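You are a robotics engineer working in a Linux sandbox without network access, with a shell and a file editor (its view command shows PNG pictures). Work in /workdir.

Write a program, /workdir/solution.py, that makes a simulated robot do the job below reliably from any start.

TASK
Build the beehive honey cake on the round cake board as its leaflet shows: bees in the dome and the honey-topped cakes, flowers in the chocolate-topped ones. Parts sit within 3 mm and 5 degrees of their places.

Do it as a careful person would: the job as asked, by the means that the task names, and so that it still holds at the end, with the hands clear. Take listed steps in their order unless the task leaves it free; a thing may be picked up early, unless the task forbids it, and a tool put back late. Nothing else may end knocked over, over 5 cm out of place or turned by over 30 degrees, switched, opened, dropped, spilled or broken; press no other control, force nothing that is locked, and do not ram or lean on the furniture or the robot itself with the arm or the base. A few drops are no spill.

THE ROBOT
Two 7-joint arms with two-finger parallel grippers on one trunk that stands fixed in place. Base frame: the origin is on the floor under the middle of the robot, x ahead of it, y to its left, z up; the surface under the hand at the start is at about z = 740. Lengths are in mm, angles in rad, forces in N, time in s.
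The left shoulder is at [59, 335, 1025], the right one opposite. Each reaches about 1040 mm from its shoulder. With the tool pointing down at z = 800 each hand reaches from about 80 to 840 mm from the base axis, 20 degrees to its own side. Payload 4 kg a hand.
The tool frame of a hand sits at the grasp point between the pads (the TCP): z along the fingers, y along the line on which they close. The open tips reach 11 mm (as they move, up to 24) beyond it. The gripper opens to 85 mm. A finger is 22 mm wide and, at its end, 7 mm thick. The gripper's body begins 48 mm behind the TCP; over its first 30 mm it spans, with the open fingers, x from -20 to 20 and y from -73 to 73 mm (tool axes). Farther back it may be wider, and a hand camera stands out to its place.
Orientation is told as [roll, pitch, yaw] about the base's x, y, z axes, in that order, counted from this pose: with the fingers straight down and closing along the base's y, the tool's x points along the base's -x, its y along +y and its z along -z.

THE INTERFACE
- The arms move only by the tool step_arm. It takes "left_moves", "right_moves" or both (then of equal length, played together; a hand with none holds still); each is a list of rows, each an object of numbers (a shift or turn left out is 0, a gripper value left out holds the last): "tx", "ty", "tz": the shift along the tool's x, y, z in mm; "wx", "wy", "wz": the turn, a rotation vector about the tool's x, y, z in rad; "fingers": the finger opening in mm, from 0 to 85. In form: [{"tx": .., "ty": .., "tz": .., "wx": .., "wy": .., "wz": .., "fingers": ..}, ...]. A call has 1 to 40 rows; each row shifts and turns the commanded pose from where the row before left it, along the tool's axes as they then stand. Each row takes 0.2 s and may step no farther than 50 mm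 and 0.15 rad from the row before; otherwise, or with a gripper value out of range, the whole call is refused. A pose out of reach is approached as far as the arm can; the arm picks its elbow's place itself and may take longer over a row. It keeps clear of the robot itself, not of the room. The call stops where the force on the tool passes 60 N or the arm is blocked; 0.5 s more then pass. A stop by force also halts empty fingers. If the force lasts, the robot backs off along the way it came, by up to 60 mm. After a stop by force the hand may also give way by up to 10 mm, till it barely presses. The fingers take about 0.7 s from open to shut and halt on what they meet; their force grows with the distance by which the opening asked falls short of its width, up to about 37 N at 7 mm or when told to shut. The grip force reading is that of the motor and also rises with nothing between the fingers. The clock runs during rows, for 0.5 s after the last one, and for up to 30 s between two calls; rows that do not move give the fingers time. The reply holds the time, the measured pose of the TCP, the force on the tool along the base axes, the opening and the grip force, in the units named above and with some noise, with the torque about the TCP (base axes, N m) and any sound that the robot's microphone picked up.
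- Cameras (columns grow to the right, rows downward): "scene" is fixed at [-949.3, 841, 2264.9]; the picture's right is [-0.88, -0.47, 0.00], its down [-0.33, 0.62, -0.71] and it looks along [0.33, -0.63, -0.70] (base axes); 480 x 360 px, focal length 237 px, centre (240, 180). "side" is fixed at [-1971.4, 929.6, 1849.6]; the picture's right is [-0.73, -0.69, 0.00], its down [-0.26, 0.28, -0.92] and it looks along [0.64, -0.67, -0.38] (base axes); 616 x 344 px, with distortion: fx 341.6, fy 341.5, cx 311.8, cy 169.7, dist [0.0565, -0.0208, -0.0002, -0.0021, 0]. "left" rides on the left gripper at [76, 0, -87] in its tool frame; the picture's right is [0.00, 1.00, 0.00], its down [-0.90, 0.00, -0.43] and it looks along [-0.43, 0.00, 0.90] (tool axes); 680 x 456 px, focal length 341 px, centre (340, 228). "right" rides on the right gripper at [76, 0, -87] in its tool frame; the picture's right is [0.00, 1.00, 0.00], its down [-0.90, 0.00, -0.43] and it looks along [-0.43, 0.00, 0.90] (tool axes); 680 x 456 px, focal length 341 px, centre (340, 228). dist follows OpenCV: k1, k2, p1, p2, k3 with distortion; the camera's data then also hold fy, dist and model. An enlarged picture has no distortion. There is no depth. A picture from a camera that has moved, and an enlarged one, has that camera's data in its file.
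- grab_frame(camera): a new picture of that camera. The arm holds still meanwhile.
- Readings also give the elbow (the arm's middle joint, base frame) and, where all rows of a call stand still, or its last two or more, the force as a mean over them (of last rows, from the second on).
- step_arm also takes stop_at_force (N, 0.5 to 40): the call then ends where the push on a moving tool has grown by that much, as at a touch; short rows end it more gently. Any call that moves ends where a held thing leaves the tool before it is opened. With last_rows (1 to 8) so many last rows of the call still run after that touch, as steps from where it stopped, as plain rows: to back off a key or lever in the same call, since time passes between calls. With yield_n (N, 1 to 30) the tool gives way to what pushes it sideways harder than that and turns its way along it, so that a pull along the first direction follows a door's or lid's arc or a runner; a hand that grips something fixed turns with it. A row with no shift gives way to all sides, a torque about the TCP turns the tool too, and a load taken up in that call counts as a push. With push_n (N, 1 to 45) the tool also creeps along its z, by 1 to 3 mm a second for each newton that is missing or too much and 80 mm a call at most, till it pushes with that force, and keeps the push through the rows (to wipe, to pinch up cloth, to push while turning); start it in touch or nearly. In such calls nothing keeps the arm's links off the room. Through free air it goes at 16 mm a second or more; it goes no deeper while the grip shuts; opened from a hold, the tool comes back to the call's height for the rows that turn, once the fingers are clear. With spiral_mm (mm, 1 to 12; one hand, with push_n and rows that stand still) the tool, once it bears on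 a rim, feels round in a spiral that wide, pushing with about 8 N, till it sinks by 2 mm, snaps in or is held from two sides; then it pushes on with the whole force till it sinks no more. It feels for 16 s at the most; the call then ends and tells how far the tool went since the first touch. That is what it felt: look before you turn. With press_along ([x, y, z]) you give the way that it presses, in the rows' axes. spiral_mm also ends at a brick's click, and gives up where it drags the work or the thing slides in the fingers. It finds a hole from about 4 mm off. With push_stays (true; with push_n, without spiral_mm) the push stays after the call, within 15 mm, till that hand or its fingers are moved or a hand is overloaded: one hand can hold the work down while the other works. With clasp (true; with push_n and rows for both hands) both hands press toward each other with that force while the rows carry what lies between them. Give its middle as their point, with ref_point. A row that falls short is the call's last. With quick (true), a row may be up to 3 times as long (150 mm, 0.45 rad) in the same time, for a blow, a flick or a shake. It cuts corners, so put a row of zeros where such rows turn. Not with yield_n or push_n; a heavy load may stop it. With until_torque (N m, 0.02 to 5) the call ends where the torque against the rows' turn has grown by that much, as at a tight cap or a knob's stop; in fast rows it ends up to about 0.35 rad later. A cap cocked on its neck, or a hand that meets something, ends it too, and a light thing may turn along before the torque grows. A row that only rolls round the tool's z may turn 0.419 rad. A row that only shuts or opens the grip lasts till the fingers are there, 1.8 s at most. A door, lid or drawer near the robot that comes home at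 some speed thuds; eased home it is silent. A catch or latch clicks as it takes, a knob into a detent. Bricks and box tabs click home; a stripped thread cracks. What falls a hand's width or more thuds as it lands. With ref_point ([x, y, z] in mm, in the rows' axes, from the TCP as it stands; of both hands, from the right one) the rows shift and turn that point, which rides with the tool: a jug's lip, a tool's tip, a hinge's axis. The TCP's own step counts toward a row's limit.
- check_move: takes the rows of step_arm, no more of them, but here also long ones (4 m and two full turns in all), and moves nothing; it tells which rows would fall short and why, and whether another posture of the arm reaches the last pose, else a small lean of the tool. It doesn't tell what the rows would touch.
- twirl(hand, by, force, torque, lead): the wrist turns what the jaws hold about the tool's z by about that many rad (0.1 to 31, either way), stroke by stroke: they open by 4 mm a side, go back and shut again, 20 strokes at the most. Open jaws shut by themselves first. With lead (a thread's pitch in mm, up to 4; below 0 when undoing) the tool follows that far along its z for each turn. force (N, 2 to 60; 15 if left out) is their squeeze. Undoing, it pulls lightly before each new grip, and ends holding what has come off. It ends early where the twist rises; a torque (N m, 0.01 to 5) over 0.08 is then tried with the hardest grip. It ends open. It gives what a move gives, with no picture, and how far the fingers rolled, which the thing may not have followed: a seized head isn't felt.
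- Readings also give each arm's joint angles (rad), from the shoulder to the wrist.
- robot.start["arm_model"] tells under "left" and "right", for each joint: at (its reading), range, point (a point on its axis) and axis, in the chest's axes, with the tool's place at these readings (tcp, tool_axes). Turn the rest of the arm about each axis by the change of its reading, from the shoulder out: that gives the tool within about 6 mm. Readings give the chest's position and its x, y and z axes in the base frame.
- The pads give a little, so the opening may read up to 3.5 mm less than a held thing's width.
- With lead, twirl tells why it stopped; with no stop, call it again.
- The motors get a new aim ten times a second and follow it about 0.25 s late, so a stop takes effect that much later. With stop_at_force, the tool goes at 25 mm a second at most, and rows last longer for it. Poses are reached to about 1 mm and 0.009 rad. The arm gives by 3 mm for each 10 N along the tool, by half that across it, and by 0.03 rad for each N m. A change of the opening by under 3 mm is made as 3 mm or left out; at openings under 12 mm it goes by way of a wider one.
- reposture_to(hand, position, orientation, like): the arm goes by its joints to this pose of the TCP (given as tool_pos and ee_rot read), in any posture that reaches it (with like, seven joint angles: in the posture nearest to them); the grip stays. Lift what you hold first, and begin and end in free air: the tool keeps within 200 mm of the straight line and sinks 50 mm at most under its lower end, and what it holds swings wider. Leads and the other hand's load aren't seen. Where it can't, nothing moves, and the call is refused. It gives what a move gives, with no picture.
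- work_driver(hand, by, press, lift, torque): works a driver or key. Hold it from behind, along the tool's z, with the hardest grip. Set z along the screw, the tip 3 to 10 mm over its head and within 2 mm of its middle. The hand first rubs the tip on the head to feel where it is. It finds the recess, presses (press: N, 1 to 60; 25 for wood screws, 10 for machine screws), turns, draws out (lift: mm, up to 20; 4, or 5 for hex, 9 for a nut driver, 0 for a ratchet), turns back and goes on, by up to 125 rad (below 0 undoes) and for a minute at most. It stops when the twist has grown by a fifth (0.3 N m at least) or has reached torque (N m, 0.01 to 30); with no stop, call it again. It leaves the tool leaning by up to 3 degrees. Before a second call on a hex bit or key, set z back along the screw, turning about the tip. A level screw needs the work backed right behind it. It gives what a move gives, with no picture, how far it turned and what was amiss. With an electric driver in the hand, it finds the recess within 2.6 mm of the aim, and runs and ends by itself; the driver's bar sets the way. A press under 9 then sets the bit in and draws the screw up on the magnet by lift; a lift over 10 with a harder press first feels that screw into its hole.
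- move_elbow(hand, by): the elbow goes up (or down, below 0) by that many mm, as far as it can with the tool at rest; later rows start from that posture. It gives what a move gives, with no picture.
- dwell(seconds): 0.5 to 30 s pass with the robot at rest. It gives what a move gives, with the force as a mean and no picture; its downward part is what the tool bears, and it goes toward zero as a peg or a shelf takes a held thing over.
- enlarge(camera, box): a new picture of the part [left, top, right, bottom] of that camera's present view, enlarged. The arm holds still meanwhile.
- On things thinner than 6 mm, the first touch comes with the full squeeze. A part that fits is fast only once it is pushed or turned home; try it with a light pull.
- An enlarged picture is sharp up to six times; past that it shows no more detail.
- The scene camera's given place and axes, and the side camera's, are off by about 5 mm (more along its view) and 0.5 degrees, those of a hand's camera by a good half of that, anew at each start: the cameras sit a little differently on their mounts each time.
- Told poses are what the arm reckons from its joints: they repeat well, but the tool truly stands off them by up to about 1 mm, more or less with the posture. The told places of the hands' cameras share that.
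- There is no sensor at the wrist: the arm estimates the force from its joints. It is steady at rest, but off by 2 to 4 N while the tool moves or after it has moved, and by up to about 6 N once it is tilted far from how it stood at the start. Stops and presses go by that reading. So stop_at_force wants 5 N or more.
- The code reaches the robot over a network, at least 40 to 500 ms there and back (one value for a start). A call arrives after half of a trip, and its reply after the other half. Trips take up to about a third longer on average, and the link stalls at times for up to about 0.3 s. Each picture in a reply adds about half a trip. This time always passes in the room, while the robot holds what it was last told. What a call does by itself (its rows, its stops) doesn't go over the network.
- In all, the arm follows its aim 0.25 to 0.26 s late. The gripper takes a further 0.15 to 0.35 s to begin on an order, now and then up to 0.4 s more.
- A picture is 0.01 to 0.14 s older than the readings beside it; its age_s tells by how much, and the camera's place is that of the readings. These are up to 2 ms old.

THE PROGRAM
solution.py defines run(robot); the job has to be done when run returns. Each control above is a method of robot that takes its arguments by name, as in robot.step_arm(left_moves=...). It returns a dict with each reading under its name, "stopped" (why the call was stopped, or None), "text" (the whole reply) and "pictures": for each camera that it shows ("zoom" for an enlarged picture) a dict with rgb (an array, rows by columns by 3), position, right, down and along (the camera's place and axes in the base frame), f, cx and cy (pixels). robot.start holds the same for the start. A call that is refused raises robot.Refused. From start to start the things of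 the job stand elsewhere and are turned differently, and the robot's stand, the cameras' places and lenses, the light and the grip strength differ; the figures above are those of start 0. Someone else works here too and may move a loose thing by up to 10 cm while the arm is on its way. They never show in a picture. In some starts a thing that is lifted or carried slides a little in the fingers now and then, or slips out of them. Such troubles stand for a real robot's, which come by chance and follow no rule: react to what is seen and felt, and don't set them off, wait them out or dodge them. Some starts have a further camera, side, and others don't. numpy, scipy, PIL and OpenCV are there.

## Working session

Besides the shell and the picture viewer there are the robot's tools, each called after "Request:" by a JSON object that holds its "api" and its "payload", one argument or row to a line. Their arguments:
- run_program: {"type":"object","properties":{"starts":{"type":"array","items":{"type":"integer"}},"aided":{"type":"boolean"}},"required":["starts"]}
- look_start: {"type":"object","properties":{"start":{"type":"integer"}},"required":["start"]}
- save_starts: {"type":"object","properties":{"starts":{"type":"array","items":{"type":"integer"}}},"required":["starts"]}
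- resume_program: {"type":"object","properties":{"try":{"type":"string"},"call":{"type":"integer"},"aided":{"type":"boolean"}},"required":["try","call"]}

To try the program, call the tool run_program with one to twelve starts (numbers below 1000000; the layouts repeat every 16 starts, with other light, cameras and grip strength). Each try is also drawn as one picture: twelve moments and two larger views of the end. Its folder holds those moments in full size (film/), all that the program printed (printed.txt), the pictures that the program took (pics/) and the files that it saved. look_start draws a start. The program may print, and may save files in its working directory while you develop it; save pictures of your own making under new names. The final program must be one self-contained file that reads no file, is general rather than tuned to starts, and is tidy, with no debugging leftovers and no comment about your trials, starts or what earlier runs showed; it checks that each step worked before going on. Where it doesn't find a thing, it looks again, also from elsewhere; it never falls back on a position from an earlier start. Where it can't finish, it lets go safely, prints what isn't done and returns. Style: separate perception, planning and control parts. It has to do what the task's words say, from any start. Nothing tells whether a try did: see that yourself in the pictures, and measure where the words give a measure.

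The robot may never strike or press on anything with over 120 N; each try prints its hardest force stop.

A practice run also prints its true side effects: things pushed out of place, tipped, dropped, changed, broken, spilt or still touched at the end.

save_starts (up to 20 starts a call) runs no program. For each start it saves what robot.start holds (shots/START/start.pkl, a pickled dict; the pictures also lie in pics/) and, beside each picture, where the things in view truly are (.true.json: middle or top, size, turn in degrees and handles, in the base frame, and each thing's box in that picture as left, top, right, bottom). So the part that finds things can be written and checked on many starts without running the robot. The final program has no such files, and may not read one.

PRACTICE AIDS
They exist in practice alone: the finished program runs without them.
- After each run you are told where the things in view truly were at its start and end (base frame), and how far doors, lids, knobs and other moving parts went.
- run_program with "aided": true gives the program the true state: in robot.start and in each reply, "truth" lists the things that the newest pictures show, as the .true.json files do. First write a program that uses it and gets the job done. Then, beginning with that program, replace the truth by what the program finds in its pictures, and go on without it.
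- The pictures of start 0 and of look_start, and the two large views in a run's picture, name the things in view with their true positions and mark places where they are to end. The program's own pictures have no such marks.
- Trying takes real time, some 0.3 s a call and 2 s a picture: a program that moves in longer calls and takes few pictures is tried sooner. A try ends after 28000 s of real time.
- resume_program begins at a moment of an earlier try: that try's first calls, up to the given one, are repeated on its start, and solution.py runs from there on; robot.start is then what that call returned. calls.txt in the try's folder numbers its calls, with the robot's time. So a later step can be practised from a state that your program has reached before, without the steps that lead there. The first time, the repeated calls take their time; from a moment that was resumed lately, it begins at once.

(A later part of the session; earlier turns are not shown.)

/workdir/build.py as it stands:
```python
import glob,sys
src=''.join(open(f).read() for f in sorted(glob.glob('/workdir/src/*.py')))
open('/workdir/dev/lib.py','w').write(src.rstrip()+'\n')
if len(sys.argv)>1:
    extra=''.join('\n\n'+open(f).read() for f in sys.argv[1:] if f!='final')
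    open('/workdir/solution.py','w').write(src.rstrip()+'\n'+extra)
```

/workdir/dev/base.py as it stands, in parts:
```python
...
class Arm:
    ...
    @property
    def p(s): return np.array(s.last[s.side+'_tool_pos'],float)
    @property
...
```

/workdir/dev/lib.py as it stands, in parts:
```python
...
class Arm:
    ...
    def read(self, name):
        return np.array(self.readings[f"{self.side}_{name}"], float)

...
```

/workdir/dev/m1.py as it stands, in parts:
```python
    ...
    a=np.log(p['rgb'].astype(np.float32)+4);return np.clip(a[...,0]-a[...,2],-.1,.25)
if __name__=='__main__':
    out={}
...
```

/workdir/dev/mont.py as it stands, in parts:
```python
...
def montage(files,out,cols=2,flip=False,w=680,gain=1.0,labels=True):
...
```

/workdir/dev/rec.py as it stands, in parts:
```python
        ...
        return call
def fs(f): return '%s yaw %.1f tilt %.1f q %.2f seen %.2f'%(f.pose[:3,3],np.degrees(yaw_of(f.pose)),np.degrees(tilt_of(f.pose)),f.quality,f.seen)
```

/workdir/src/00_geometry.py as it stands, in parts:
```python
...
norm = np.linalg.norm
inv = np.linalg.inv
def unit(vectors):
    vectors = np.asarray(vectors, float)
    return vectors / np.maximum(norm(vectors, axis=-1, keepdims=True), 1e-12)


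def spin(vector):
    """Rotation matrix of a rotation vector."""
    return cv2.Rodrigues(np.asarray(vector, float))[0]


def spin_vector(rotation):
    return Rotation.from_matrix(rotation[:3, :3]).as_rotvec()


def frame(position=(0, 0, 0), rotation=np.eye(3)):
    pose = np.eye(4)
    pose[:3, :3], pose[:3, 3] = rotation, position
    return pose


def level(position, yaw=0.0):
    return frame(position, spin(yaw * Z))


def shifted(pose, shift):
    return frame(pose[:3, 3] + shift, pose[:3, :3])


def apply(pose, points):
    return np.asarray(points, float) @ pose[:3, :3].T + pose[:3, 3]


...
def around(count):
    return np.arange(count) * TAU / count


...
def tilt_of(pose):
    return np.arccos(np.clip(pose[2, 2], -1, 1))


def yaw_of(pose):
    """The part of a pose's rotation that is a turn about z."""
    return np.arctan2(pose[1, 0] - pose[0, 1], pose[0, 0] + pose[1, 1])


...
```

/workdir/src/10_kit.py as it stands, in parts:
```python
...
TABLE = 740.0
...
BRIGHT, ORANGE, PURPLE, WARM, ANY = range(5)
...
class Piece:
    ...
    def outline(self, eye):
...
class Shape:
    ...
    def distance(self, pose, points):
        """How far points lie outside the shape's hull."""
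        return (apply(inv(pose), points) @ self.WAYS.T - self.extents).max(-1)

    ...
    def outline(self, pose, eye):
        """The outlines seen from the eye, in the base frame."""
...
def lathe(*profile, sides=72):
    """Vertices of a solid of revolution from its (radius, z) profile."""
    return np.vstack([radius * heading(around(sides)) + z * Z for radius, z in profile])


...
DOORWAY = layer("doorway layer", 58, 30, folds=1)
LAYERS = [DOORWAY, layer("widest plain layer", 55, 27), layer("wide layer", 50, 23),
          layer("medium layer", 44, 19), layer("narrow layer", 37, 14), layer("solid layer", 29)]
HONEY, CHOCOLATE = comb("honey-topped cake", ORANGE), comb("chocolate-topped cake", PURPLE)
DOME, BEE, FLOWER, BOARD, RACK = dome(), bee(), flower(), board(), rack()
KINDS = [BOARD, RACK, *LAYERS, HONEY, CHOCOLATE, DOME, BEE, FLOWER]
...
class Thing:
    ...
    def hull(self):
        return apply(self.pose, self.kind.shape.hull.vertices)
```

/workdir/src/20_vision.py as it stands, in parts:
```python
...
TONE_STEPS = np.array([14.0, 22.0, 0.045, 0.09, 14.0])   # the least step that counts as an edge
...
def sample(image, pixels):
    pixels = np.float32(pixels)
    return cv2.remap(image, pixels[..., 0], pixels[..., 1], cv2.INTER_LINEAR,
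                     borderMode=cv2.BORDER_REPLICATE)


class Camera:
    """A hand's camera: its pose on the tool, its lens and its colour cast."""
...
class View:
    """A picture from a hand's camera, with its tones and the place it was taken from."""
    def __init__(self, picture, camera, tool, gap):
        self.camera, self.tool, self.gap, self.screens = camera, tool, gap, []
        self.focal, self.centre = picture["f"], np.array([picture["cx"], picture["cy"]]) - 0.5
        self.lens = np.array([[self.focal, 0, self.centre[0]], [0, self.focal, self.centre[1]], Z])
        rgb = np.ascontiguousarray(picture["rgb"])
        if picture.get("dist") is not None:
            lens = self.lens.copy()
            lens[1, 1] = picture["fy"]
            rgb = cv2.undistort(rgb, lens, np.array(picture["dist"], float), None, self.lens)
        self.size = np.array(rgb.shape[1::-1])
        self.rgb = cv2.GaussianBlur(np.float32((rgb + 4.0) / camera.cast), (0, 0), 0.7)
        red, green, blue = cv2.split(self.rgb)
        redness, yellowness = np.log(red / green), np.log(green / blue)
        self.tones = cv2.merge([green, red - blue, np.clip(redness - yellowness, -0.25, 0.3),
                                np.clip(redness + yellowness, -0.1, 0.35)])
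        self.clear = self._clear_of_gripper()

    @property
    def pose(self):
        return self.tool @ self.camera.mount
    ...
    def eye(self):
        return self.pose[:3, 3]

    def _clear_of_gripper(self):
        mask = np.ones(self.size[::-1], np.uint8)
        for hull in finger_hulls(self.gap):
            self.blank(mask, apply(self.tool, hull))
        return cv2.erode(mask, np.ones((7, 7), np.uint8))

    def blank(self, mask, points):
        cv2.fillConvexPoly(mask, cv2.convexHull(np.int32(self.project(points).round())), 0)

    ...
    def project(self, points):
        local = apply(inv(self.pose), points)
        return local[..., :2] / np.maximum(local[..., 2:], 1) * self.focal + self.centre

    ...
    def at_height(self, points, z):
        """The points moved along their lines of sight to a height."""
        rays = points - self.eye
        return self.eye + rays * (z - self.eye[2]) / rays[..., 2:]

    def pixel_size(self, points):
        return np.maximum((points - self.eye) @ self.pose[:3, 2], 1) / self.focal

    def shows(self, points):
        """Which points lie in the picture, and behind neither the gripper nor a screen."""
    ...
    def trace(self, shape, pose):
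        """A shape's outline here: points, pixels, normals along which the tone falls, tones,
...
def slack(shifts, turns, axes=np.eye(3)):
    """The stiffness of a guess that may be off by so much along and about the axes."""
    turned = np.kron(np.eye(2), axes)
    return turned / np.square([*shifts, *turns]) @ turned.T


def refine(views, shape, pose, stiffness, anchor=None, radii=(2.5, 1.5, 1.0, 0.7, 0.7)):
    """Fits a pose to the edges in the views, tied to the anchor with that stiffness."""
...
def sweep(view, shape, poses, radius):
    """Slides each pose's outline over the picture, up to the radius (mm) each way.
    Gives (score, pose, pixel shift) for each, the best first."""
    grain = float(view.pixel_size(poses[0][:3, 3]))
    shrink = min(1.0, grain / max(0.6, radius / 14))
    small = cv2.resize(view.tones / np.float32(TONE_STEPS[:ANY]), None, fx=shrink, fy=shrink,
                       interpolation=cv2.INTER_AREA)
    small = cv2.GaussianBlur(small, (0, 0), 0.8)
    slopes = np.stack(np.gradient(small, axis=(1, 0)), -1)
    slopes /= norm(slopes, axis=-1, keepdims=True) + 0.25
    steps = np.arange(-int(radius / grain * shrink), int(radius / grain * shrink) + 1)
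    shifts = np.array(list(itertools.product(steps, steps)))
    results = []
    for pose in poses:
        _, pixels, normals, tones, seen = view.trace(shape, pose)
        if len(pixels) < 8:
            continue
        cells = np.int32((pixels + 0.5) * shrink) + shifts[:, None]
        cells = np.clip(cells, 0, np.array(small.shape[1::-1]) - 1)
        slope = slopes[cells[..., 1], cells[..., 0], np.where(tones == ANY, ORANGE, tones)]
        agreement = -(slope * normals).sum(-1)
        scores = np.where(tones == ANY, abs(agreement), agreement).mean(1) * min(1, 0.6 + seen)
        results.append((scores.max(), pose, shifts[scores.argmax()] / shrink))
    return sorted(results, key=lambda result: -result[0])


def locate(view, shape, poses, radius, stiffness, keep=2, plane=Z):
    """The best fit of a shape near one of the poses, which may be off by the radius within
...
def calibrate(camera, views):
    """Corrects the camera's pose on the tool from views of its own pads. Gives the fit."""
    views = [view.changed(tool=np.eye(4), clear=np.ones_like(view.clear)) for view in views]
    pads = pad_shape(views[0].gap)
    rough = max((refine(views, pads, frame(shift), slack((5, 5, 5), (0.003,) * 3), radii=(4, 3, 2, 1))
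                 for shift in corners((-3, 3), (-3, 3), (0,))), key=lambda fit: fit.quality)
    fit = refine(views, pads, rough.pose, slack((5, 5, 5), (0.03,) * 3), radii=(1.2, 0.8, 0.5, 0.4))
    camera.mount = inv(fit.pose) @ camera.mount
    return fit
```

Request:
{"api": "run_program", "payload": {
  "starts": [0,1],
  "aided": true
}}

```text
start 0: the program ran to its end; ended at 129 s after 68 calls; force stops 0; side effects: none; picture: runs/008_start0/film.png
truly, at the start (base frame, mm): round cake board middle [653.0, 95.0, 753.0], turned -89.0 degrees; doorway cake layer middle [458.0, 364.0, 748.0], turned 85.0 degrees; widest plain cake layer middle [754.0, 300.0, 748.0], turned -91.0 degrees; wide cake layer middle [845.0, 448.0, 748.0], turned 9.0 degrees; medium cake layer middle [611.0, 476.0, 748.0], turned 119.0 degrees; solid cake layer middle [865.0, -184.0, 748.0], turned -74.0 degrees; glazed cake dome middle [718.0, -277.0, 751.0], turned -153.0 degrees; honey-topped comb cake middle [614.0, -96.0, 756.0], turned 132.0 degrees; chocolate-topped comb cake middle [762.0, -102.0, 756.0], turned 165.0 degrees; honey-topped comb cake middle [949.0, -159.0, 756.0], turned 13.0 degrees; chocolate-topped comb cake middle [405.0, -113.0, 756.0], turned 88.0 degrees; honey-topped comb cake middle [335.0, -245.0, 756.0], turned -17.0 degrees; chocolate-topped comb cake middle [623.0, -249.0, 756.0], turned -124.0 degrees; sugar bee middle [682.0, -129.0, 747.0], turned -154.0 degrees; sugar flower middle [617.0, -425.0, 756.0], turned -166.0 degrees; sugar bee middle [632.0, -383.0, 747.0], turned -91.0 degrees
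truly, at the end (base frame, mm): round cake board middle [653.0, 95.0, 753.0], turned -89.0 degrees; doorway cake layer middle [458.0, 364.0, 748.0], turned 85.0 degrees; widest plain cake layer middle [754.0, 300.0, 748.0], turned -91.0 degrees; wide cake layer middle [845.0, 448.0, 748.0], turned 9.0 degrees; medium cake layer middle [611.0, 476.0, 748.0], turned 119.0 degrees; narrow cake layer middle [788.0, -430.0, 748.0], turned 140.0 degrees; solid cake layer middle [865.0, -184.0, 748.0], turned -74.0 degrees; honey-topped comb cake middle [614.0, -96.0, 756.0], turned 132.0 degrees; chocolate-topped comb cake middle [762.0, -102.0, 756.0], turned 165.0 degrees; honey-topped comb cake middle [949.0, -159.0, 756.0], turned 13.0 degrees; chocolate-topped comb cake middle [405.0, -113.0, 756.0], turned 88.0 degrees; honey-topped comb cake middle [335.0, -245.0, 756.0], turned -17.0 degrees; chocolate-topped comb cake middle [623.0, -249.0, 756.0], turned -124.0 degrees; sugar bee middle [682.0, -129.0, 747.0], turned -154.0 degrees; sugar bee middle [745.0, -190.0, 747.0], turned -93.0 degrees; flower die middle [435.0, -528.0, 763.0], turned -90.0 degrees
47.1 1347.9] [ 331.65 -269.81 1338.34] strain 0.0
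right [ 740. -400. 1030.] [-0.3  0.6 -0.6] [-0.38  0.59 -0.43  1.29  0.28  0.76 -0.07] pred err 0.00 elbow [ 275.  -421.1 1375.1] [ 275.68 -437.1  1370.66] strain 0.0
right [ 400. -470. 1040.] [-0.5  0.1  0.2] [-0.75  0.18 -0.43  1.7   0.08  1.28  0.31] pred err 0.02 elbow [ 110.  -385.1 1439. ] [  96.43 -448.72 1428.26] strain 0.0
cal right [-3.44  2.06 -0.36] [ 0.07 -6.17 -9.39] 0.43
cal right [-3.37 -2.56 -0.1 ] [-2.84 -6.03 19.25] 0.46
cal right [-3.41 -2.54  0.03] [-3.28 -6.47 19.59] 0.46
elbow -60 [  98.9 -558.2 1376.2] [ 399.7 -470.2 1040.3] [-1.35  0.6  -1.56  1.68  0.6   1.48 -0.27] None 67.4 ['time: 67.4']
elbow 200 [ 119.8 -359.1 1440. ] [ 399.8 -470.3 1039.9] [-0.37  0.16  0.03  1.71  0.    1.28  0.4 ] None 71.5 ['time: 71.5', 'right hand out of reach, approached as far as the arm can: row 1']
left [ 400.  470. 1030.] [0.3 0.1 0.1] [-0.07  0.17  0.38  1.74 -0.07  1.25 -2.67] pred err 0.00 elbow [ 130.8  341.1 1439. ] [  98.74  450.61 1427.5 ] strain 0.0
left [ 400.  170. 1030.] [ 0.2 -0.3  0.1] [-0.05  0.23 -0.61  1.69  0.14  1.26  2.55] pred err 0.05 elbow [ 154.  341. 1435.] [ 180.29  377.89 1425.43] strain 0.0
left [ 620.  170. 1030.] [0.4 0.6 0.3] [ 0.31  0.69  0.09  0.91 -0.06  1.55 -0.24] pred err 0.01 elbow [ 317.   252.1 1348.9] [ 337.79  308.68 1338.72] strain 0.0
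left [ 620.  470. 1030.] [-0.8  0.6  0.3] [-0.2   0.68  0.11  0.94 -0.07  1.53  0.29] pred err 0.01 elbow [ 317.2  387.  1353. ] [ 306.12  451.91 1344.64] strain 0.0
left [ 740.  470. 1030.] [-0.6  0.4 -0.1] [-0.18  0.59  0.15  1.25 -0.32  0.81  0.45] pred err 0.13 elbow [ 289.2  378.3 1374.9] [ 271.75  464.47 1363.96] strain 0.0
left [ 740.  170. 1030.] [0.6 0.6 0.2] [ 0.47  0.61  0.33  1.23 -0.07  0.8  -0.22] pred err 0.02 elbow [ 279.   225.  1368.9] [ 313.96  327.32 1359.34] strain 0.0
left [ 400.  470. 1040.] [-1.  -0.6  0. ] [-0.06  0.15  0.4   1.72 -0.07  1.28  0.47] pred err 0.02 elbow [ 126.1  340.1 1439.9] [  96.33  448.69 1428.28] strain 0.0
cal left [-2.36 -0.98  2.  ] [ 5.   -4.39  5.46] 0.76
cal left [-2.38 -0.97  2.01] [ 5.78 -5.56  6.18] 0.79
cal left [-2.37 -0.97  1.99] [ 5.41 -4.6   5.9 ] 0.78
elbow -60 [ 239.9  199.9 1381.9] [ 399.4  469.5 1040. ] [ 0.68  0.54  1.67  1.74 -0.55  1.48  1.06] None 126.3 ['time: 126.3']
elbow 200 [ 147.   302.  1436.2] [ 399.2  470.1 1039.8] [ 0.4   0.21  0.97  1.73 -0.18  1.3   0.61] None 128.9 ['time: 128.9', 'left hand out of reach, approached as far as the arm can: row 1']

start 1: the program ran to its end; ended at 95 s after 66 calls; force stops 0; side effects: none; picture: runs/008_start1/film.png
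truly, at the start (base frame, mm): round cake board middle [653.0, 196.0, 753.0], turned -88.0 degrees; doorway cake layer middle [541.0, 573.0, 748.0], turned -178.0 degrees; widest plain cake layer middle [745.0, 405.0, 748.0], turned -90.0 degrees; wide cake layer middle [731.0, 535.0, 748.0], turned 97.0 degrees; medium cake layer middle [502.0, 415.0, 748.0], turned -90.0 degrees; narrow cake layer middle [779.0, 12.0, 748.0], turned -88.0 degrees; solid cake layer middle [819.0, -272.0, 748.0], turned 65.0 degrees; glazed cake dome middle [715.0, -114.0, 751.0], turned 64.0 degrees; honey-topped comb cake middle [378.0, -80.0, 756.0], turned -115.0 degrees; chocolate-topped comb cake middle [672.0, 4.0, 756.0], turned 50.0 degrees; honey-topped comb cake middle [794.0, -85.0, 756.0], turned 40.0 degrees; chocolate-topped comb cake middle [923.0, -107.0, 756.0], turned -43.0 degrees; honey-topped comb cake middle [590.0, -329.0, 756.0], turned 101.0 degrees; chocolate-topped comb cake middle [799.0, -173.0, 756.0], turned 119.0 degrees; sugar bee middle [444.0, 216.0, 747.0], turned 105.0 degrees; sugar flower middle [636.0, -139.0, 756.0], turned 156.0 degrees
truly, at the end (base frame, mm): round cake board middle [653.0, 196.0, 753.0], turned -88.0 degrees; doorway cake layer middle [541.0, 573.0, 748.0], turned -178.0 degrees; widest plain cake layer middle [745.0, 405.0, 748.0], turned -90.0 degrees; wide cake layer middle [731.0, 535.0, 748.0], turned 97.0 degrees; medium cake layer middle [502.0, 415.0, 748.0], turned -90.0 degrees; narrow cake layer middle [779.0, 12.0, 748.0], turned -88.0 degrees; solid cake layer middle [819.0, -272.0, 748.0], turned 65.0 degrees; glazed cake dome middle [715.0, -114.0, 751.0], turned 64.0 degrees; honey-topped comb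 cake middle [378.0, -80.0, 756.0], turned -115.0 degrees; chocolate-topped comb cake middle [672.0, 4.0, 756.0], turned 50.0 degrees; honey-topped comb cake middle [794.0, -85.0, 756.0], turned 40.0 degrees; chocolate-topped comb cake middle [923.0, -107.0, 756.0], turned -43.0 degrees; honey-topped comb cake middle [590.0, -329.0, 756.0], turned 101.0 degrees; chocolate-topped comb cake middle [799.0, -173.0, 756.0], turned 119.0 degrees; sugar flower middle [636.0, -139.0, 756.0], turned 156.0 degrees; sugar flower middle [511.0, -254.0, 746.0], turned 86.0 degrees
234.  1350.2] [ 332.35 -270.59 1339.56] strain 0.0
right [ 740. -400. 1030.] [-0.4 -0.6  0.2] [-0.3   0.57 -0.29  1.3   0.15  0.74  0.01] pred err 0.03 elbow [ 274.9 -402.9 1378.9] [ 275.92 -437.56 1371.75] strain 0.0
right [ 400. -470. 1040.] [-0.2  0.   0.6] [-0.62  0.17 -0.27  1.7   0.04  1.28  0.35] pred err 0.01 elbow [ 112.9 -374.9 1440.1] [  96.45 -448.61 1428.68] strain 0.0
cal right [ 0.02 -2.3   2.31] [-1.36 -3.42 -1.42] 0.77
cal right [-0.05 -2.29  2.46] [-1.17 -3.09 -0.32] 0.75
cal right [-0.1  -2.3   2.54] [-0.71 -4.2  -0.6 ] 0.76
elbow -60 [  96.8 -556.2 1378. ] [ 399.8 -471.1 1039.6] [-1.36  0.59 -1.55  1.68  0.59  1.46 -0.25] None 50.5 ['time: 50.5']
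elbow 200 [ 101.1 -421.1 1434. ] [ 400.  -470.1 1040. ] [-1.07  0.25 -0.84  1.68  0.19  1.29  0.19] None 52.9 ['time: 52.9', 'right hand out of reach, approached as far as the arm can: row 1']
left [ 400.  470. 1030.] [ 0.  -0.4 -0.4] [-1.33  0.72 -1.67  1.7   0.71  1.53  2.74] pred err 0.00 elbow [ 112.1  597.1 1346. ] [  98.74  450.16 1427.35] strain 0.0
left [ 400.  170. 1030.] [-0.5 -0.7  0.2] [-0.48  0.53 -1.41  1.68  0.53  1.4   2.13] pred err 0.01 elbow [ 239.1  435.  1391.1] [ 179.05  376.58 1425.4 ] strain 0.0
left [ 620.  170. 1030.] [-0.2  0.2 -0.3] [ 0.11  0.73 -0.41  0.9   0.27  1.56 -0.43] pred err 0.01 elbow [ 336.9  305.9 1341. ] [ 337.14  307.33 1337.52] strain 0.0
left [ 620.  470. 1030.] [-0.7 -0.2 -0.2] [-0.41  0.71 -0.39  0.93  0.25  1.54  0.1 ] pred err 0.00 elbow [ 306.1  445.1 1345.8] [ 306.16  450.88 1343.05] strain 0.0
left [ 740.  470. 1030.] [-0.8 -0.3  0.3] [-0.54  0.64 -0.52  1.23  0.28  0.8   0.06] pred err 0.06 elbow [ 272.   463.1 1363. ] [ 271.51  463.58 1362.83] strain 0.0
left [ 740.  170. 1030.] [-0.4 -0.5 -0.1] [ 0.14  0.62 -0.3   1.21  0.47  0.85 -0.56] pred err 0.01 elbow [ 302.9  301.9 1367. ] [ 313.08  326.16 1358.54] strain 0.0
left [ 400.  470. 1040.] [-0.5 -0.6  0.6] [-0.71  0.18 -0.37  1.7   0.07  1.28  0.32] pred err 0.02 elbow [ 110.9  381.  1438.9] [  96.34  448.23 1428.15] strain 0.0
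cal left [ 1.43 -0.38  0.9 ] [0.99 3.81 2.24] 0.73
cal left [ 1.42 -0.42  0.85] [1.26 3.47 0.3 ] 0.75
cal left [ 1.43 -0.4   0.85] [1.27 4.13 1.26] 0.73
elbow -60 [  96.   547.1 1384.2] [ 399.7  469.4 1039.5] [-1.35  0.56 -1.52  1.68  0.56  1.45 -0.23] None 91.7 ['time: 91.7']
elbow 200 [ 110.   386.9 1439.1] [ 399.7  469.1 1039.7] [-0.77  0.19 -0.45  1.7   0.08  1.28  0.3 ] None 94.6 ['time: 94.6', 'left hand out of reach, approached as far as the arm can: row 1']
```

```bash
cd /workdir; cat > dev/v.py <<'E'
import pickle,json,time,glob,sys,os
from dev.lib import *
import dev.lib as lib
from dev.mont import montage
np.set_printoptions(precision=2,suppress=True,linewidth=170)
def ld(n,run):
    d=pickle.load(open(f'/workdir/runs/{run}/{n if isinstance(n,str) else "p%03d"%n}.pkl','rb'))
    if 'png' in d['pic']: d['pic']['rgb']=cv2.imdecode(d['pic']['png'],1)
    return d
def toolpose(r,h): return frame(r[h+'_tool_pos'],Rotation.from_euler('xyz',r[h+'_ee_rot']).as_matrix()@np.diag([-1.,1,-1]))
class Run:
    def __init__(s,run):
        s.run=run;s.n=len(glob.glob(f'/workdir/runs/{run}/p[0-9]*.pkl'));s.cam={}
        for i in(0,1):
            d=ld(i,run);s.cam[d['side']]=Camera(d['pic'],toolpose(d['r'],d['side']))
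        f=f'/workdir/runs/{run}/mounts.pkl'
        if os.path.exists(f):
            s.told={h:c.mount for h,c in s.cam.items()}
            for h,m in pickle.load(open(f,'rb')).items(): s.cam[h].mount=m
    def __getitem__(s,i):
        d=ld(i,s.run);h=d['side'];v=View(d['pic'],s.cam[h],toolpose(d['r'],h),d['r'][h+'_finger_gap']);v.side=h;v.i=i
        t=d['truth'] or [];v.truth=t['things'] if isinstance(t,dict) else t;return v
def draw(view,items,gamma=.8):
    im=np.ascontiguousarray((255*np.clip(view.rgb[...,::-1]/255,0,1)**gamma).astype(np.uint8))
    cs,_=cv2.findContours(view.clear.astype(np.uint8),cv2.RETR_LIST,cv2.CHAIN_APPROX_NONE);cv2.drawContours(im,cs,-1,(120,60,60),1)
    for it in items:
        shape,pose=it[:2]
        _,px,n,t,_=view.trace(shape,pose)
        for p,k in zip(px,t): cv2.circle(im,(int(p[0]*8),int(p[1]*8)),12 if view.focal>400 else 5,[(255,0,0),(255,0,255),(0,200,0),(0,255,255),(0,0,255)][k],-1,cv2.LINE_AA,3)
        if len(it)>2 and len(px): cv2.putText(im,it[2],tuple(np.clip(px.min(0).astype(int),12,600).tolist()),0,.5,(0,255,0),1,cv2.LINE_AA)
    if hasattr(view,'i'): cv2.putText(im,str(view.i),(5,445),0,1,(0,255,0),2)
    return im
def fs(f): return '%s yaw %.1f tilt %.1f q %.2f seen %.2f'%(f.pose[:3,3],np.degrees(yaw_of(f.pose)),np.degrees(tilt_of(f.pose)),f.quality,f.seen)
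E
cat > dev/show.py <<'E'
from dev.v import *
R=Run(sys.argv[1]);idx=[]
for a in sys.argv[3:]:
    a=list(map(int,a.split('-')));idx+=range(a[0],a[-1]+1)
c=int(sys.argv[2]);montage([draw(R[i],[]) for i in idx if i<R.n],'view/a.png',cols=c,w=1360//c)
E
python3 -m dev.show 008_start0 4 2 3 4 6 8 10 12 14 16 17 20 22 24 26 28 30
```

```text
(no output)
```

View /workdir/view/a.png

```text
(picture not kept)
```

```bash
cd /workdir; python3 - <<'E'
s=open('src/20_vision.py').read()
s=s.replace('''        slope = slopes[cells[..., 1], cells[..., 0], np.where(tones == ANY, ORANGE, tones)]
        agreement = -(slope * normals).sum(-1)
        scores = np.where(tones == ANY, abs(agreement), agreement).mean(1) * min(1, 0.6 + seen)
''','''        first, second = (-(slopes[cells[..., 1], cells[..., 0], np.where(tones == ANY, tone, tones)]
                           * normals).sum(-1) for tone in (BRIGHT, ORANGE))
        agreement = np.where(tones == ANY, np.maximum(abs(first), abs(second)), first)
        scores = agreement.mean(1) * min(1, 0.6 + seen)
''')
a=s.index('    rough = max((refine(views, pads');b=s.index('    camera.mount = inv(fit.pose)')
s=s[:a]+'''    loose = slack((5, 5, 5), (0.003,) * 3)
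    rough = [refine(views, pads, locate(view, pads, [np.eye(4)], 8, loose).pose, loose,
                    radii=(4, 3, 2, 1)) for view in views]
    fit = max((refine(views, pads, guess.pose, slack((5, 5, 5), (0.03,) * 3),
                      radii=(1.2, 0.8, 0.5, 0.4)) for guess in rough), key=lambda fit: fit.quality)
'''+s[b:]
open('src/20_vision.py','w').write(s)
E
cat > src/25_detect.py <<'E'
def overhead(view, z, grain):
    """The view's tones laid out on a level plane: a grid of points, tones and what is seen."""
    steps = np.arange(-1.35, 1.35, grain / (view.eye[2] - z)) * (view.eye[2] - z)
    origin = np.array([*(view.eye[:2] + steps[0]), z])
    to_picture = view.lens @ view.pose[:3, :3].T @ np.c_[grain * X, grain * Y, origin - view.eye]
    blur = max(0.3, 0.6 * grain * view.focal / (view.eye[2] - z))
    tones, seen = (cv2.warpPerspective(image, to_picture, (len(steps),) * 2,
                                       flags=cv2.WARP_INVERSE_MAP | cv2.INTER_LINEAR)
                   for image in (cv2.GaussianBlur(view.tones, (0, 0), blur), view.clear))
    return origin, tones, cv2.erode(seen, np.ones((5, 5), np.uint8))


def spot(view, kind, floor):
    """Level poses on the floor at which the view shows something like the kind's cue."""
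    grain, cue = np.clip(kind.radius / 18, 1.8, 5), kind.cue
    origin, tones, seen = overhead(view, floor + cue.centre[2], grain)
    slopes = np.dstack(np.gradient(tones[..., cue.tone] / TONE_STEPS[cue.tone], axis=(1, 0)))
    slopes = np.float32(slopes * (seen / (norm(slopes, axis=-1) + 0.2))[..., None])
    points, tangents, falling, _ = cue.outline(1e4 * Z)
    normals = np.cross(tangents, Z)
    normals *= np.sign((normals * falling).sum(1, keepdims=True)) / len(points)
    half = int(norm(points[:, :2], axis=1).max() / grain) + 2
    yaws, scores = around(90)[:45] if kind is RACK else [0.0], []
    for yaw in yaws:
        stencil, turn = np.zeros((2 * half + 1, 2 * half + 1, 2), np.float32), spin(yaw * Z).T[:, :2]
        columns, rows = (points @ turn / grain + half).round().astype(int).T
        np.add.at(stencil, (rows, columns), -normals @ turn)
        scores.append(sum(cv2.filter2D(slopes[..., i], -1, stencil[..., i]) for i in (0, 1)))
    score, best = np.max(scores, axis=0), np.argmax(scores, axis=0)
    peaks = np.argwhere((score > 0.3) & (score == cv2.dilate(score, np.ones((half + 3,) * 2))))
    return [level((*(origin[:2] + grain * peak[::-1]), floor), yaws[best[tuple(peak)]])
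            for peak in sorted(peaks, key=lambda peak: -score[tuple(peak)])]


def coloured_like(view, thing):
    """Whether the thing's top has the colour of its kind."""
    kind = thing.kind
    piece = kind.shape.pieces[0]
    if kind not in (HONEY, CHOCOLATE, DOME, *LAYERS):
        return True
    top = lathe(((kind.radius + max(kind.bore, 6)) / 2, piece.vertices[:, 2].max()), sides=24)
    colours = sample(view.rgb, view.project(apply(thing.pose, top))[None])[0]
    red, green, blue = np.log(np.median(colours, axis=0))
    if kind is CHOCOLATE:
        return red - green > 0.08 and red - blue < 0.75 and red < np.log(view.grey) + 0.25
    if kind in LAYERS:
        return red - green < 0.2 and red - blue < 0.45 and green > np.log(view.grey)
    return red - green > 0.1 and green - blue > 0.2 and red > np.log(view.grey)


def overlap(first, second):
    """Whether two things would take up the same room."""
    return any(one.kind.shape.distance(one.pose, other.hull.mean(0)) < 2
               for one, other in ((first, second), (second, first)))


def detect(view, kinds, known=(), floor=TABLE):
    """The things of these kinds that rest on the floor, besides the known ones."""
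    found = []
    for kind in kinds:
        tries = 0
        for place in spot(view, kind, floor):
            poses = [place @ rest for rest in kind.rests]
            guess = Thing(kind, poses[0])
            sure = [*known, *(thing for thing, quality in found if quality > SURE)]
            screened = view.screened(guess, sure)
            middle = apply(place, kind.cue.centre)
            if any(overlap(guess, thing) for thing in sure) or not screened.shows(middle[None])[0]:
                continue
            if kind.tip:
                poses = [frame(view.at_height(middle, pose[2, 3]), pose[:3, :3]) for pose in poses]
            fit = locate(screened, kind.shape, poses, 4 + kind.radius / 12, resting(kind), keep=3)
            thing = Thing(kind, fit.pose)
            if fit.quality > LIKELY and fit.seen > 0.5 and coloured_like(view, thing):
                found.append((thing, fit.quality))
            tries += 1
            if tries > kind.count + 1:
                break
    return [thing for thing, _ in sorted(found, key=lambda entry: -entry[1])]


LIKELY, SURE = 0.5, 0.72


def resting(kind):
    """The stiffness of a guess at a thing that rests on a known surface."""
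    tilt = 0.1 if kind.tip else 0.003
    return slack((5, 5, 0.5), (tilt, tilt, 0.3 if kind.folds and kind is not DOORWAY else 1e-3))


def take_stock(views):
    """The things that several of the views agree on, no more of a kind than the kit has."""
    rated = []
    for view in views:
        known = [thing for thing, quality in rated if quality > SURE]
        for thing in detect(view, KINDS, known):
            if any(thing.kind is other.kind and overlap(thing, other) and not thing.kind.tip
                   for other, _ in rated):
                continue
            shape, others = thing.kind.shape, [other.screened(thing, known) for other in views]
            others = sorted((other for other in others if other.trace(shape, thing.pose)[4] > 0.6),
                            key=lambda other: norm(other.eye - thing.position))[:4]
            fit = refine(others, shape, thing.pose, resting(thing.kind), radii=(3, 2, 1.5))
            rated.append((Thing(thing.kind, fit.pose), fit.quality - 0.15 * (len(others) < 2)))
    things = []
    for thing, quality in sorted(rated, key=lambda entry: -entry[1] - entry[0].kind.radius / 400):
        thing.q = quality
        if (quality > LIKELY and not any(overlap(thing, other) for other in things)
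                and sum(other.kind is thing.kind for other in things) < thing.kind.count):
            things.append(thing)
    return things, rated


def stereo_points(first, second, things):
    """Points on whatever two views, a short step to the picture's right apart, show besides
    the known things."""
    if apply(inv(first.pose), second.eye)[0] < 0:
        first, second = second, first
    right = unit(second.eye - first.eye)
    down = unit(np.cross(first.pose[:3, 2], right))
    axes, span = np.c_[right, down, np.cross(right, down)], 128
    lens = first.lens + span * np.outer(X, Z)
    layers = []
    for view in (first, second):
        open_part = view.clear.copy()
        for thing in things:
            if (view.pixel_size(thing.hull) * view.focal > 20).all():
                view.blank(open_part, thing.hull)
        to_picture = view.lens @ view.pose[:3, :3].T @ axes @ inv(lens)
        grey = np.uint8(np.clip(110 * view.rgb[..., 1] / view.grey, 0, 255))
        layers.append([cv2.warpPerspective(image, to_picture, tuple(view.size + (span, 0)),
                                           flags=cv2.WARP_INVERSE_MAP | cv2.INTER_LINEAR)
                       for image in (grey, cv2.erode(open_part, np.ones((13, 13), np.uint8),
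                                                     borderValue=0))])
    (left_grey, left_open), (right_grey, right_open) = layers
    matcher = cv2.StereoSGBM_create(0, span, 7, P1=400, P2=2400, disp12MaxDiff=1,
                                    uniquenessRatio=15, speckleWindowSize=150, speckleRange=1)
    disparity = matcher.compute(left_grey, right_grey) / 16
    edgy = abs(cv2.Sobel(cv2.blur(left_grey, (3, 3)), cv2.CV_32F, 1, 0)) > 40
    rows, columns = np.nonzero(edgy & (left_open > 0) & (disparity > 8))
    shifts = disparity[rows, columns]
    matches = (columns - shifts).round().astype(int)
    alike = abs(left_grey[rows, columns].astype(int) - right_grey[rows, matches]) < 25
    rays = np.c_[columns, rows, np.ones(len(rows))] @ (axes @ inv(lens)).T
    points = first.eye + rays * (first.focal * norm(second.eye - first.eye) / shifts)[:, None]
    return points[alike & (right_open[rows, matches] > 0)]


def pillars(points):
    """The tops of upright pillars, one to a cell of the table, that cover well-attested points."""
    cells, counts = np.unique(np.floor((points - TABLE * Z) / CELL + 0.5), axis=0, return_counts=True)
    cells = cells[(counts >= 6) & (cells[:, 2] >= 0)][::-1]
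    tops = cells[np.unique(cells[:, :2], axis=0, return_index=True)[1]]
    return tops * CELL + (TABLE + CELL / 2) * Z


CELL = 16.0


E
python3 - <<'E'
s=open('/workdir/src/20_vision.py').read()
s=s.replace('''        self.clear = self._clear_of_gripper()
''','''        self.clear = self._clear_of_gripper()
        plain = (abs(redness) + abs(yellowness) < 0.1) & (self.clear > 0)
        self.grey = np.median(green[plain][::7] if plain.any() else green)
''')
open('/workdir/src/20_vision.py','w').write(s)
E
cat > dev/s1.py <<'E'
from dev.v import *
NAME={'round cake board':BOARD,'doorway cake layer':DOORWAY,'widest plain cake layer':LAYERS[1],'wide cake layer':LAYERS[2],'medium cake layer':LAYERS[3],'narrow cake layer':LAYERS[4],'solid cake layer':LAYERS[5],'glazed cake dome':DOME,'honey-topped comb cake':HONEY,'chocolate-topped comb cake':CHOCOLATE,'sugar bee':BEE,'sugar flower':FLOWER}
def truth_of(views):
    T={}
    for v in views:
        for t in v.truth: T[(t['name'],tuple(np.round(np.array(t['centre'][:2])/8)))]=t
    return list(T.values())
def mid(t):
    h=t.kind.shape.hull.vertices;return apply(t.pose,(h.min(0)+h.max(0))/2)
def plot(things,P,name):
    im=np.full((700,1360,3),255,np.uint8);px=lambda p:np.int32(np.c_[680-np.atleast_2d(p)[:,1]*.7,840-np.atleast_2d(p)[:,0]*.7])
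    for p,u in zip(P,px(P)): cv2.rectangle(im,tuple((u-5).tolist()),tuple((u+5).tolist()),cv2.applyColorMap(np.uint8([[min(255,(p[2]-740)*.7)]]),cv2.COLORMAP_JET)[0,0].tolist(),-1)
    for t in things: cv2.polylines(im,[cv2.convexHull(px(t.hull))],True,(0,0,0),1);cv2.putText(im,t.kind.name.replace('sugar ','')[:3],tuple(px(t.position)[0].tolist()),0,.4,(0,0,200))
    for h in range(0,370,40): cv2.putText(im,str(h),(5,690-h),0,.5,cv2.applyColorMap(np.uint8([[h*.7]]),cv2.COLORMAP_JET)[0,0].tolist(),2)
    if name: cv2.imwrite(name,im)
    return im
if __name__=='__main__':
  ims=[]
  for run in sys.argv[1:]:
    R=Run(run);V=[R[i] for i in range(R.n)]
    if not hasattr(R,'told'):
        for h in R.cam:
            W=[v for v in V if v.side==h and v.focal>400];m=R.cam[h].mount
            for w in (W[:2],W[2:],W):
                R.cam[h].mount=m;f=calibrate(R.cam[h],w);print('cal',h,f.pose[:3,3],1000*spin_vector(f.pose),round(f.quality,2))
        pickle.dump({h:c.mount for h,c in R.cam.items()},open(f'runs/{run}/mounts.pkl','wb'))
    S=[v for v in V[2:] if v.focal<400];T=truth_of(V)
    t0=time.time();things,rated=take_stock(S[::2]);print('time',time.time()-t0)
    for t,q in sorted(rated,key=lambda e:(e[0] not in things,KINDS.index(e[0].kind))):
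        c=[u for u in T if NAME.get(u['name']) is t.kind];u=min(c,key=lambda u:norm(u['centre']-mid(t))) if c else None
        print('+' if t in things else '-',t.kind.name,t.position,'q%.2f tilt %.0f'%(q,np.degrees(tilt_of(t.pose))),u and (mid(t)-u['centre']).round(1))
    t0=time.time();P=pillars(np.vstack([stereo_points(a,b,things) for a,b in zip(S[::2],S[1::2])]));print('stereo',time.time()-t0,len(P))
    ims.append(plot(things,P,None))
  cv2.imwrite('view/a.png',np.vstack(ims))
E
python3 build.py; python3 -m dev.s1 008_start0 | sed 's/  */ /g'
```

```text
cal left [-2.35 -0.99 1.98] [ 4.79 -3.79 5.13] 0.76
cal left [-2.38 -0.96 2. ] [ 5.9 -5.29 6.37] 0.79
cal left [-2.37 -0.97 2. ] [ 5.38 -4.83 5.83] 0.78
cal right [ 0.06 -0.45 -3.26] [-1.41 -7.94 -1.45] 0.88
cal right [ 0.14 -0.43 -3.35] [-1.8 -7.56 -0.72] 0.77
cal right [ 0.1 -0.44 -3.3 ] [-1.67 -7.93 -1.25] 0.82
time 53.86354374885559
+ board [652.95 95.91 764.6 ] q0.85 tilt 0 [-0.1 0.9 -1.4]
+ rack [ 544.29 -204.32 763.59] q0.54 tilt 0 None
+ doorway layer [457.8 364.36 738.47] q1.00 tilt 0 [-0.2 0.3 -1.5]
+ widest plain layer [754.14 300.18 739.5 ] q1.00 tilt 0 [ 0.1 0.2 -0.5]
+ wide layer [845.18 448.26 739.86] q1.00 tilt 0 [ 0.2 0.3 -0.1]
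+ medium layer [610.69 476.78 738.31] q0.99 tilt 0 [-0.3 0.8 -1.7]
+ narrow layer [ 790.2 -430.12 739.23] q0.95 tilt 0 [ 2.2 -0.1 -0.8]
+ solid layer [ 866.82 -183.79 739.44] q0.84 tilt 0 [ 1.8 0.2 -0.6]
+ honey-topped cake [ 334.62 -244.4 738.18] q0.79 tilt 0 [-0.4 0.6 -1.8]
+ honey-topped cake [614.9 -95.62 738.85] q0.82 tilt 0 [ 0.9 0.4 -1.1]
+ honey-topped cake [ 950.5 -159.06 740.03] q0.63 tilt 0 [ 1.5 -0. 0. ]
+ chocolate-topped cake [ 405. -111.91 739.12] q0.66 tilt 0 [ 0. 1.1 -0.9]
+ chocolate-topped cake [ 623.6 -247.88 738.66] q0.78 tilt 0 [ 0.6 1.1 -1.3]
+ chocolate-topped cake [ 763.74 -101.32 738.54] q0.75 tilt 0 [ 1.7 0.7 -1.5]
+ dome [ 719.11 -277.19 739.11] q0.66 tilt 0 [ 1.1 -0.2 -0.9]
+ sugar bee [ 625.91 -383.03 745.08] q0.74 tilt 94 [ 0.8 0. -1.5]
+ sugar bee [ 679.5 -121.85 746.04] q0.73 tilt 95 [ 0.6 1. -0.4]
+ sugar bee [ 739.24 -189.79 745.6 ] q0.75 tilt 95 [ 1.1 -0.2 -0.8]
+ sugar bee [460.15 103.35 746.46] q0.79 tilt 92 [-0.1 0.1 -0.3]
+ sugar flower [ 617.17 -424.34 767.37] q0.51 tilt 3 [ 0.9 0.7 -0.2]
+ sugar flower [466.97 -94.83 767.01] q0.57 tilt 2 [ -12.6 -133.7 -0.6]
- doorway layer [756.47 303.09 739.48] q0.33 tilt 0 [298.5 -60.9 -0.5]
- honey-topped cake [ 427.39 -133.88 739.73] q0.14 tilt 0 [ 92.4 111.1 -0.3]
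- honey-topped cake [ 364.61 -212.25 740.59] q0.22 tilt 0 [29.6 32.7 0.6]
- sugar bee [ 617.76 -424.55 763.64] q0.37 tilt 3 [-14.2 -41.9 9.8]
- sugar bee [459.85 103.83 746.09] q0.56 tilt 99 [-0.4 1.4 0.2]
- sugar bee [ 679.31 -121.71 746.15] q0.72 tilt 94 [ 0.4 1.2 -0.4]
- sugar bee [ 356.43 -527.55 763.99] q0.40 tilt 13 [-275.8 -143. 10.3]
- sugar bee [1009.12 157.54 764.23] q0.24 tilt 6 [327.4 285.8 10.4]
- sugar bee [ 470.18 -110.21 746.64] q0.19 tilt 83 [-205.4 21. -1.2]
- sugar bee [468.33 -94.99 764.06] q0.36 tilt 3 [ 1. -196.8 10.2]
- sugar bee [1002.51 120.42 764.49] q0.23 tilt 11 [258.7 310. 10.7]
- sugar bee [970.61 -26.53 763.91] q0.27 tilt 5 [226. 163.8 10.1]
- sugar flower [467.03 -94.43 767.08] q0.52 tilt 2 [ -12.2 -132.9 -0.5]
- sugar flower [467.02 -94.93 766.92] q0.57 tilt 2 [ -12.6 -133.8 -0.7]
- sugar flower [481.03 39.06 766.71] q0.50 tilt 3 [ 0.7 0.7 -0.9]
- sugar flower [854.93 -30.98 749.87] q0.25 tilt 74 [379. -59.8 -9.9]
- sugar flower [466.53 -94.85 766.98] q0.57 tilt 2 [ -12.9 -133.9 -0.6]
- sugar flower [479.9 39.54 766.93] q0.49 tilt 1 [ 0.2 0.9 -0.7]
- sugar flower [466.91 -94.82 767.02] q0.57 tilt 2 [ -12.7 -133.8 -0.6]
- sugar flower [481.56 39.18 766.87] q0.48 tilt 4 [ 1.4 0.1 -0.8]
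- sugar flower [875.79 -87.57 750.09] q0.21 tilt 75 [ 397.7 -115.7 -9.4]
stereo 1.089148998260498 609
```

View /workdir/view/a.png

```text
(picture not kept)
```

```bash
cd /workdir; cat >> dev/v.py <<'E'
M0=frame((76,0,-87),np.array([[0,1,0],[-.9021,0,-.4315],[-.4315,0,.9021]]).T)
def oldview(n,run,h='right',gap=85.,_c={}):
    if not _c: _c.update(Run('008_start0').cam)
    d=ld(n,run);p=d['pic'];T=frame(p['position'],Rotation.from_matrix(np.c_[p['right'],p['down'],p['along']]).as_matrix())@inv(M0)
    return View(p,_c[h],shifted(T,[0,1.8,.7] if h=='right' else [0,1.3,1]),d.get('gap',gap))
E
cat > dev/m11.py <<'E'
from dev.v import *
ims=[]
for n,run,k,p in (('flowerz','003',FLOWER,None),('flower0','006',FLOWER,(617,-425)),('f0','007',FLOWER,(644,-421)),('domez','003',DOME,(718,-277)),('dome0','006',DOME,(718,-277)),('d3','007',DOME,(718,-280))):
    v=oldview(n,run+'_start0')
    if p is None: p=min(((617,-425),(467,-95),(480,39)),key=lambda p:norm(v.project([*p,767])-[340,228]))
    f=locate(v,k.shape,[level((*p,740))@r for r in k.rests],10,resting(k),4);print(n,fs(f));ims.append(draw(v,[(k.shape,f.pose)]))
montage(ims,'view/a.png')
E
python3 -m dev.m11
```

```text
flowerz [ 618.24 -425.3   767.27] yaw 49.5 tilt 1.4 q 0.66 seen 0.99
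flower0 [ 619.3  -425.38  767.48] yaw 49.8 tilt 1.0 q 0.94 seen 0.99
f0 [ 641.71 -431.69  750.1 ] yaw -44.3 tilt 70.3 q 0.73 seen 0.99
domez [ 718.68 -276.8   738.86] yaw -0.0 tilt 0.0 q 0.65 seen 0.99
dome0 [ 719.59 -276.53  738.7 ] yaw -0.0 tilt 0.0 q 1.00 seen 0.99
d3 [ 718.96 -280.39  738.74] yaw 0.0 tilt 0.0 q 0.72 seen 0.99
```

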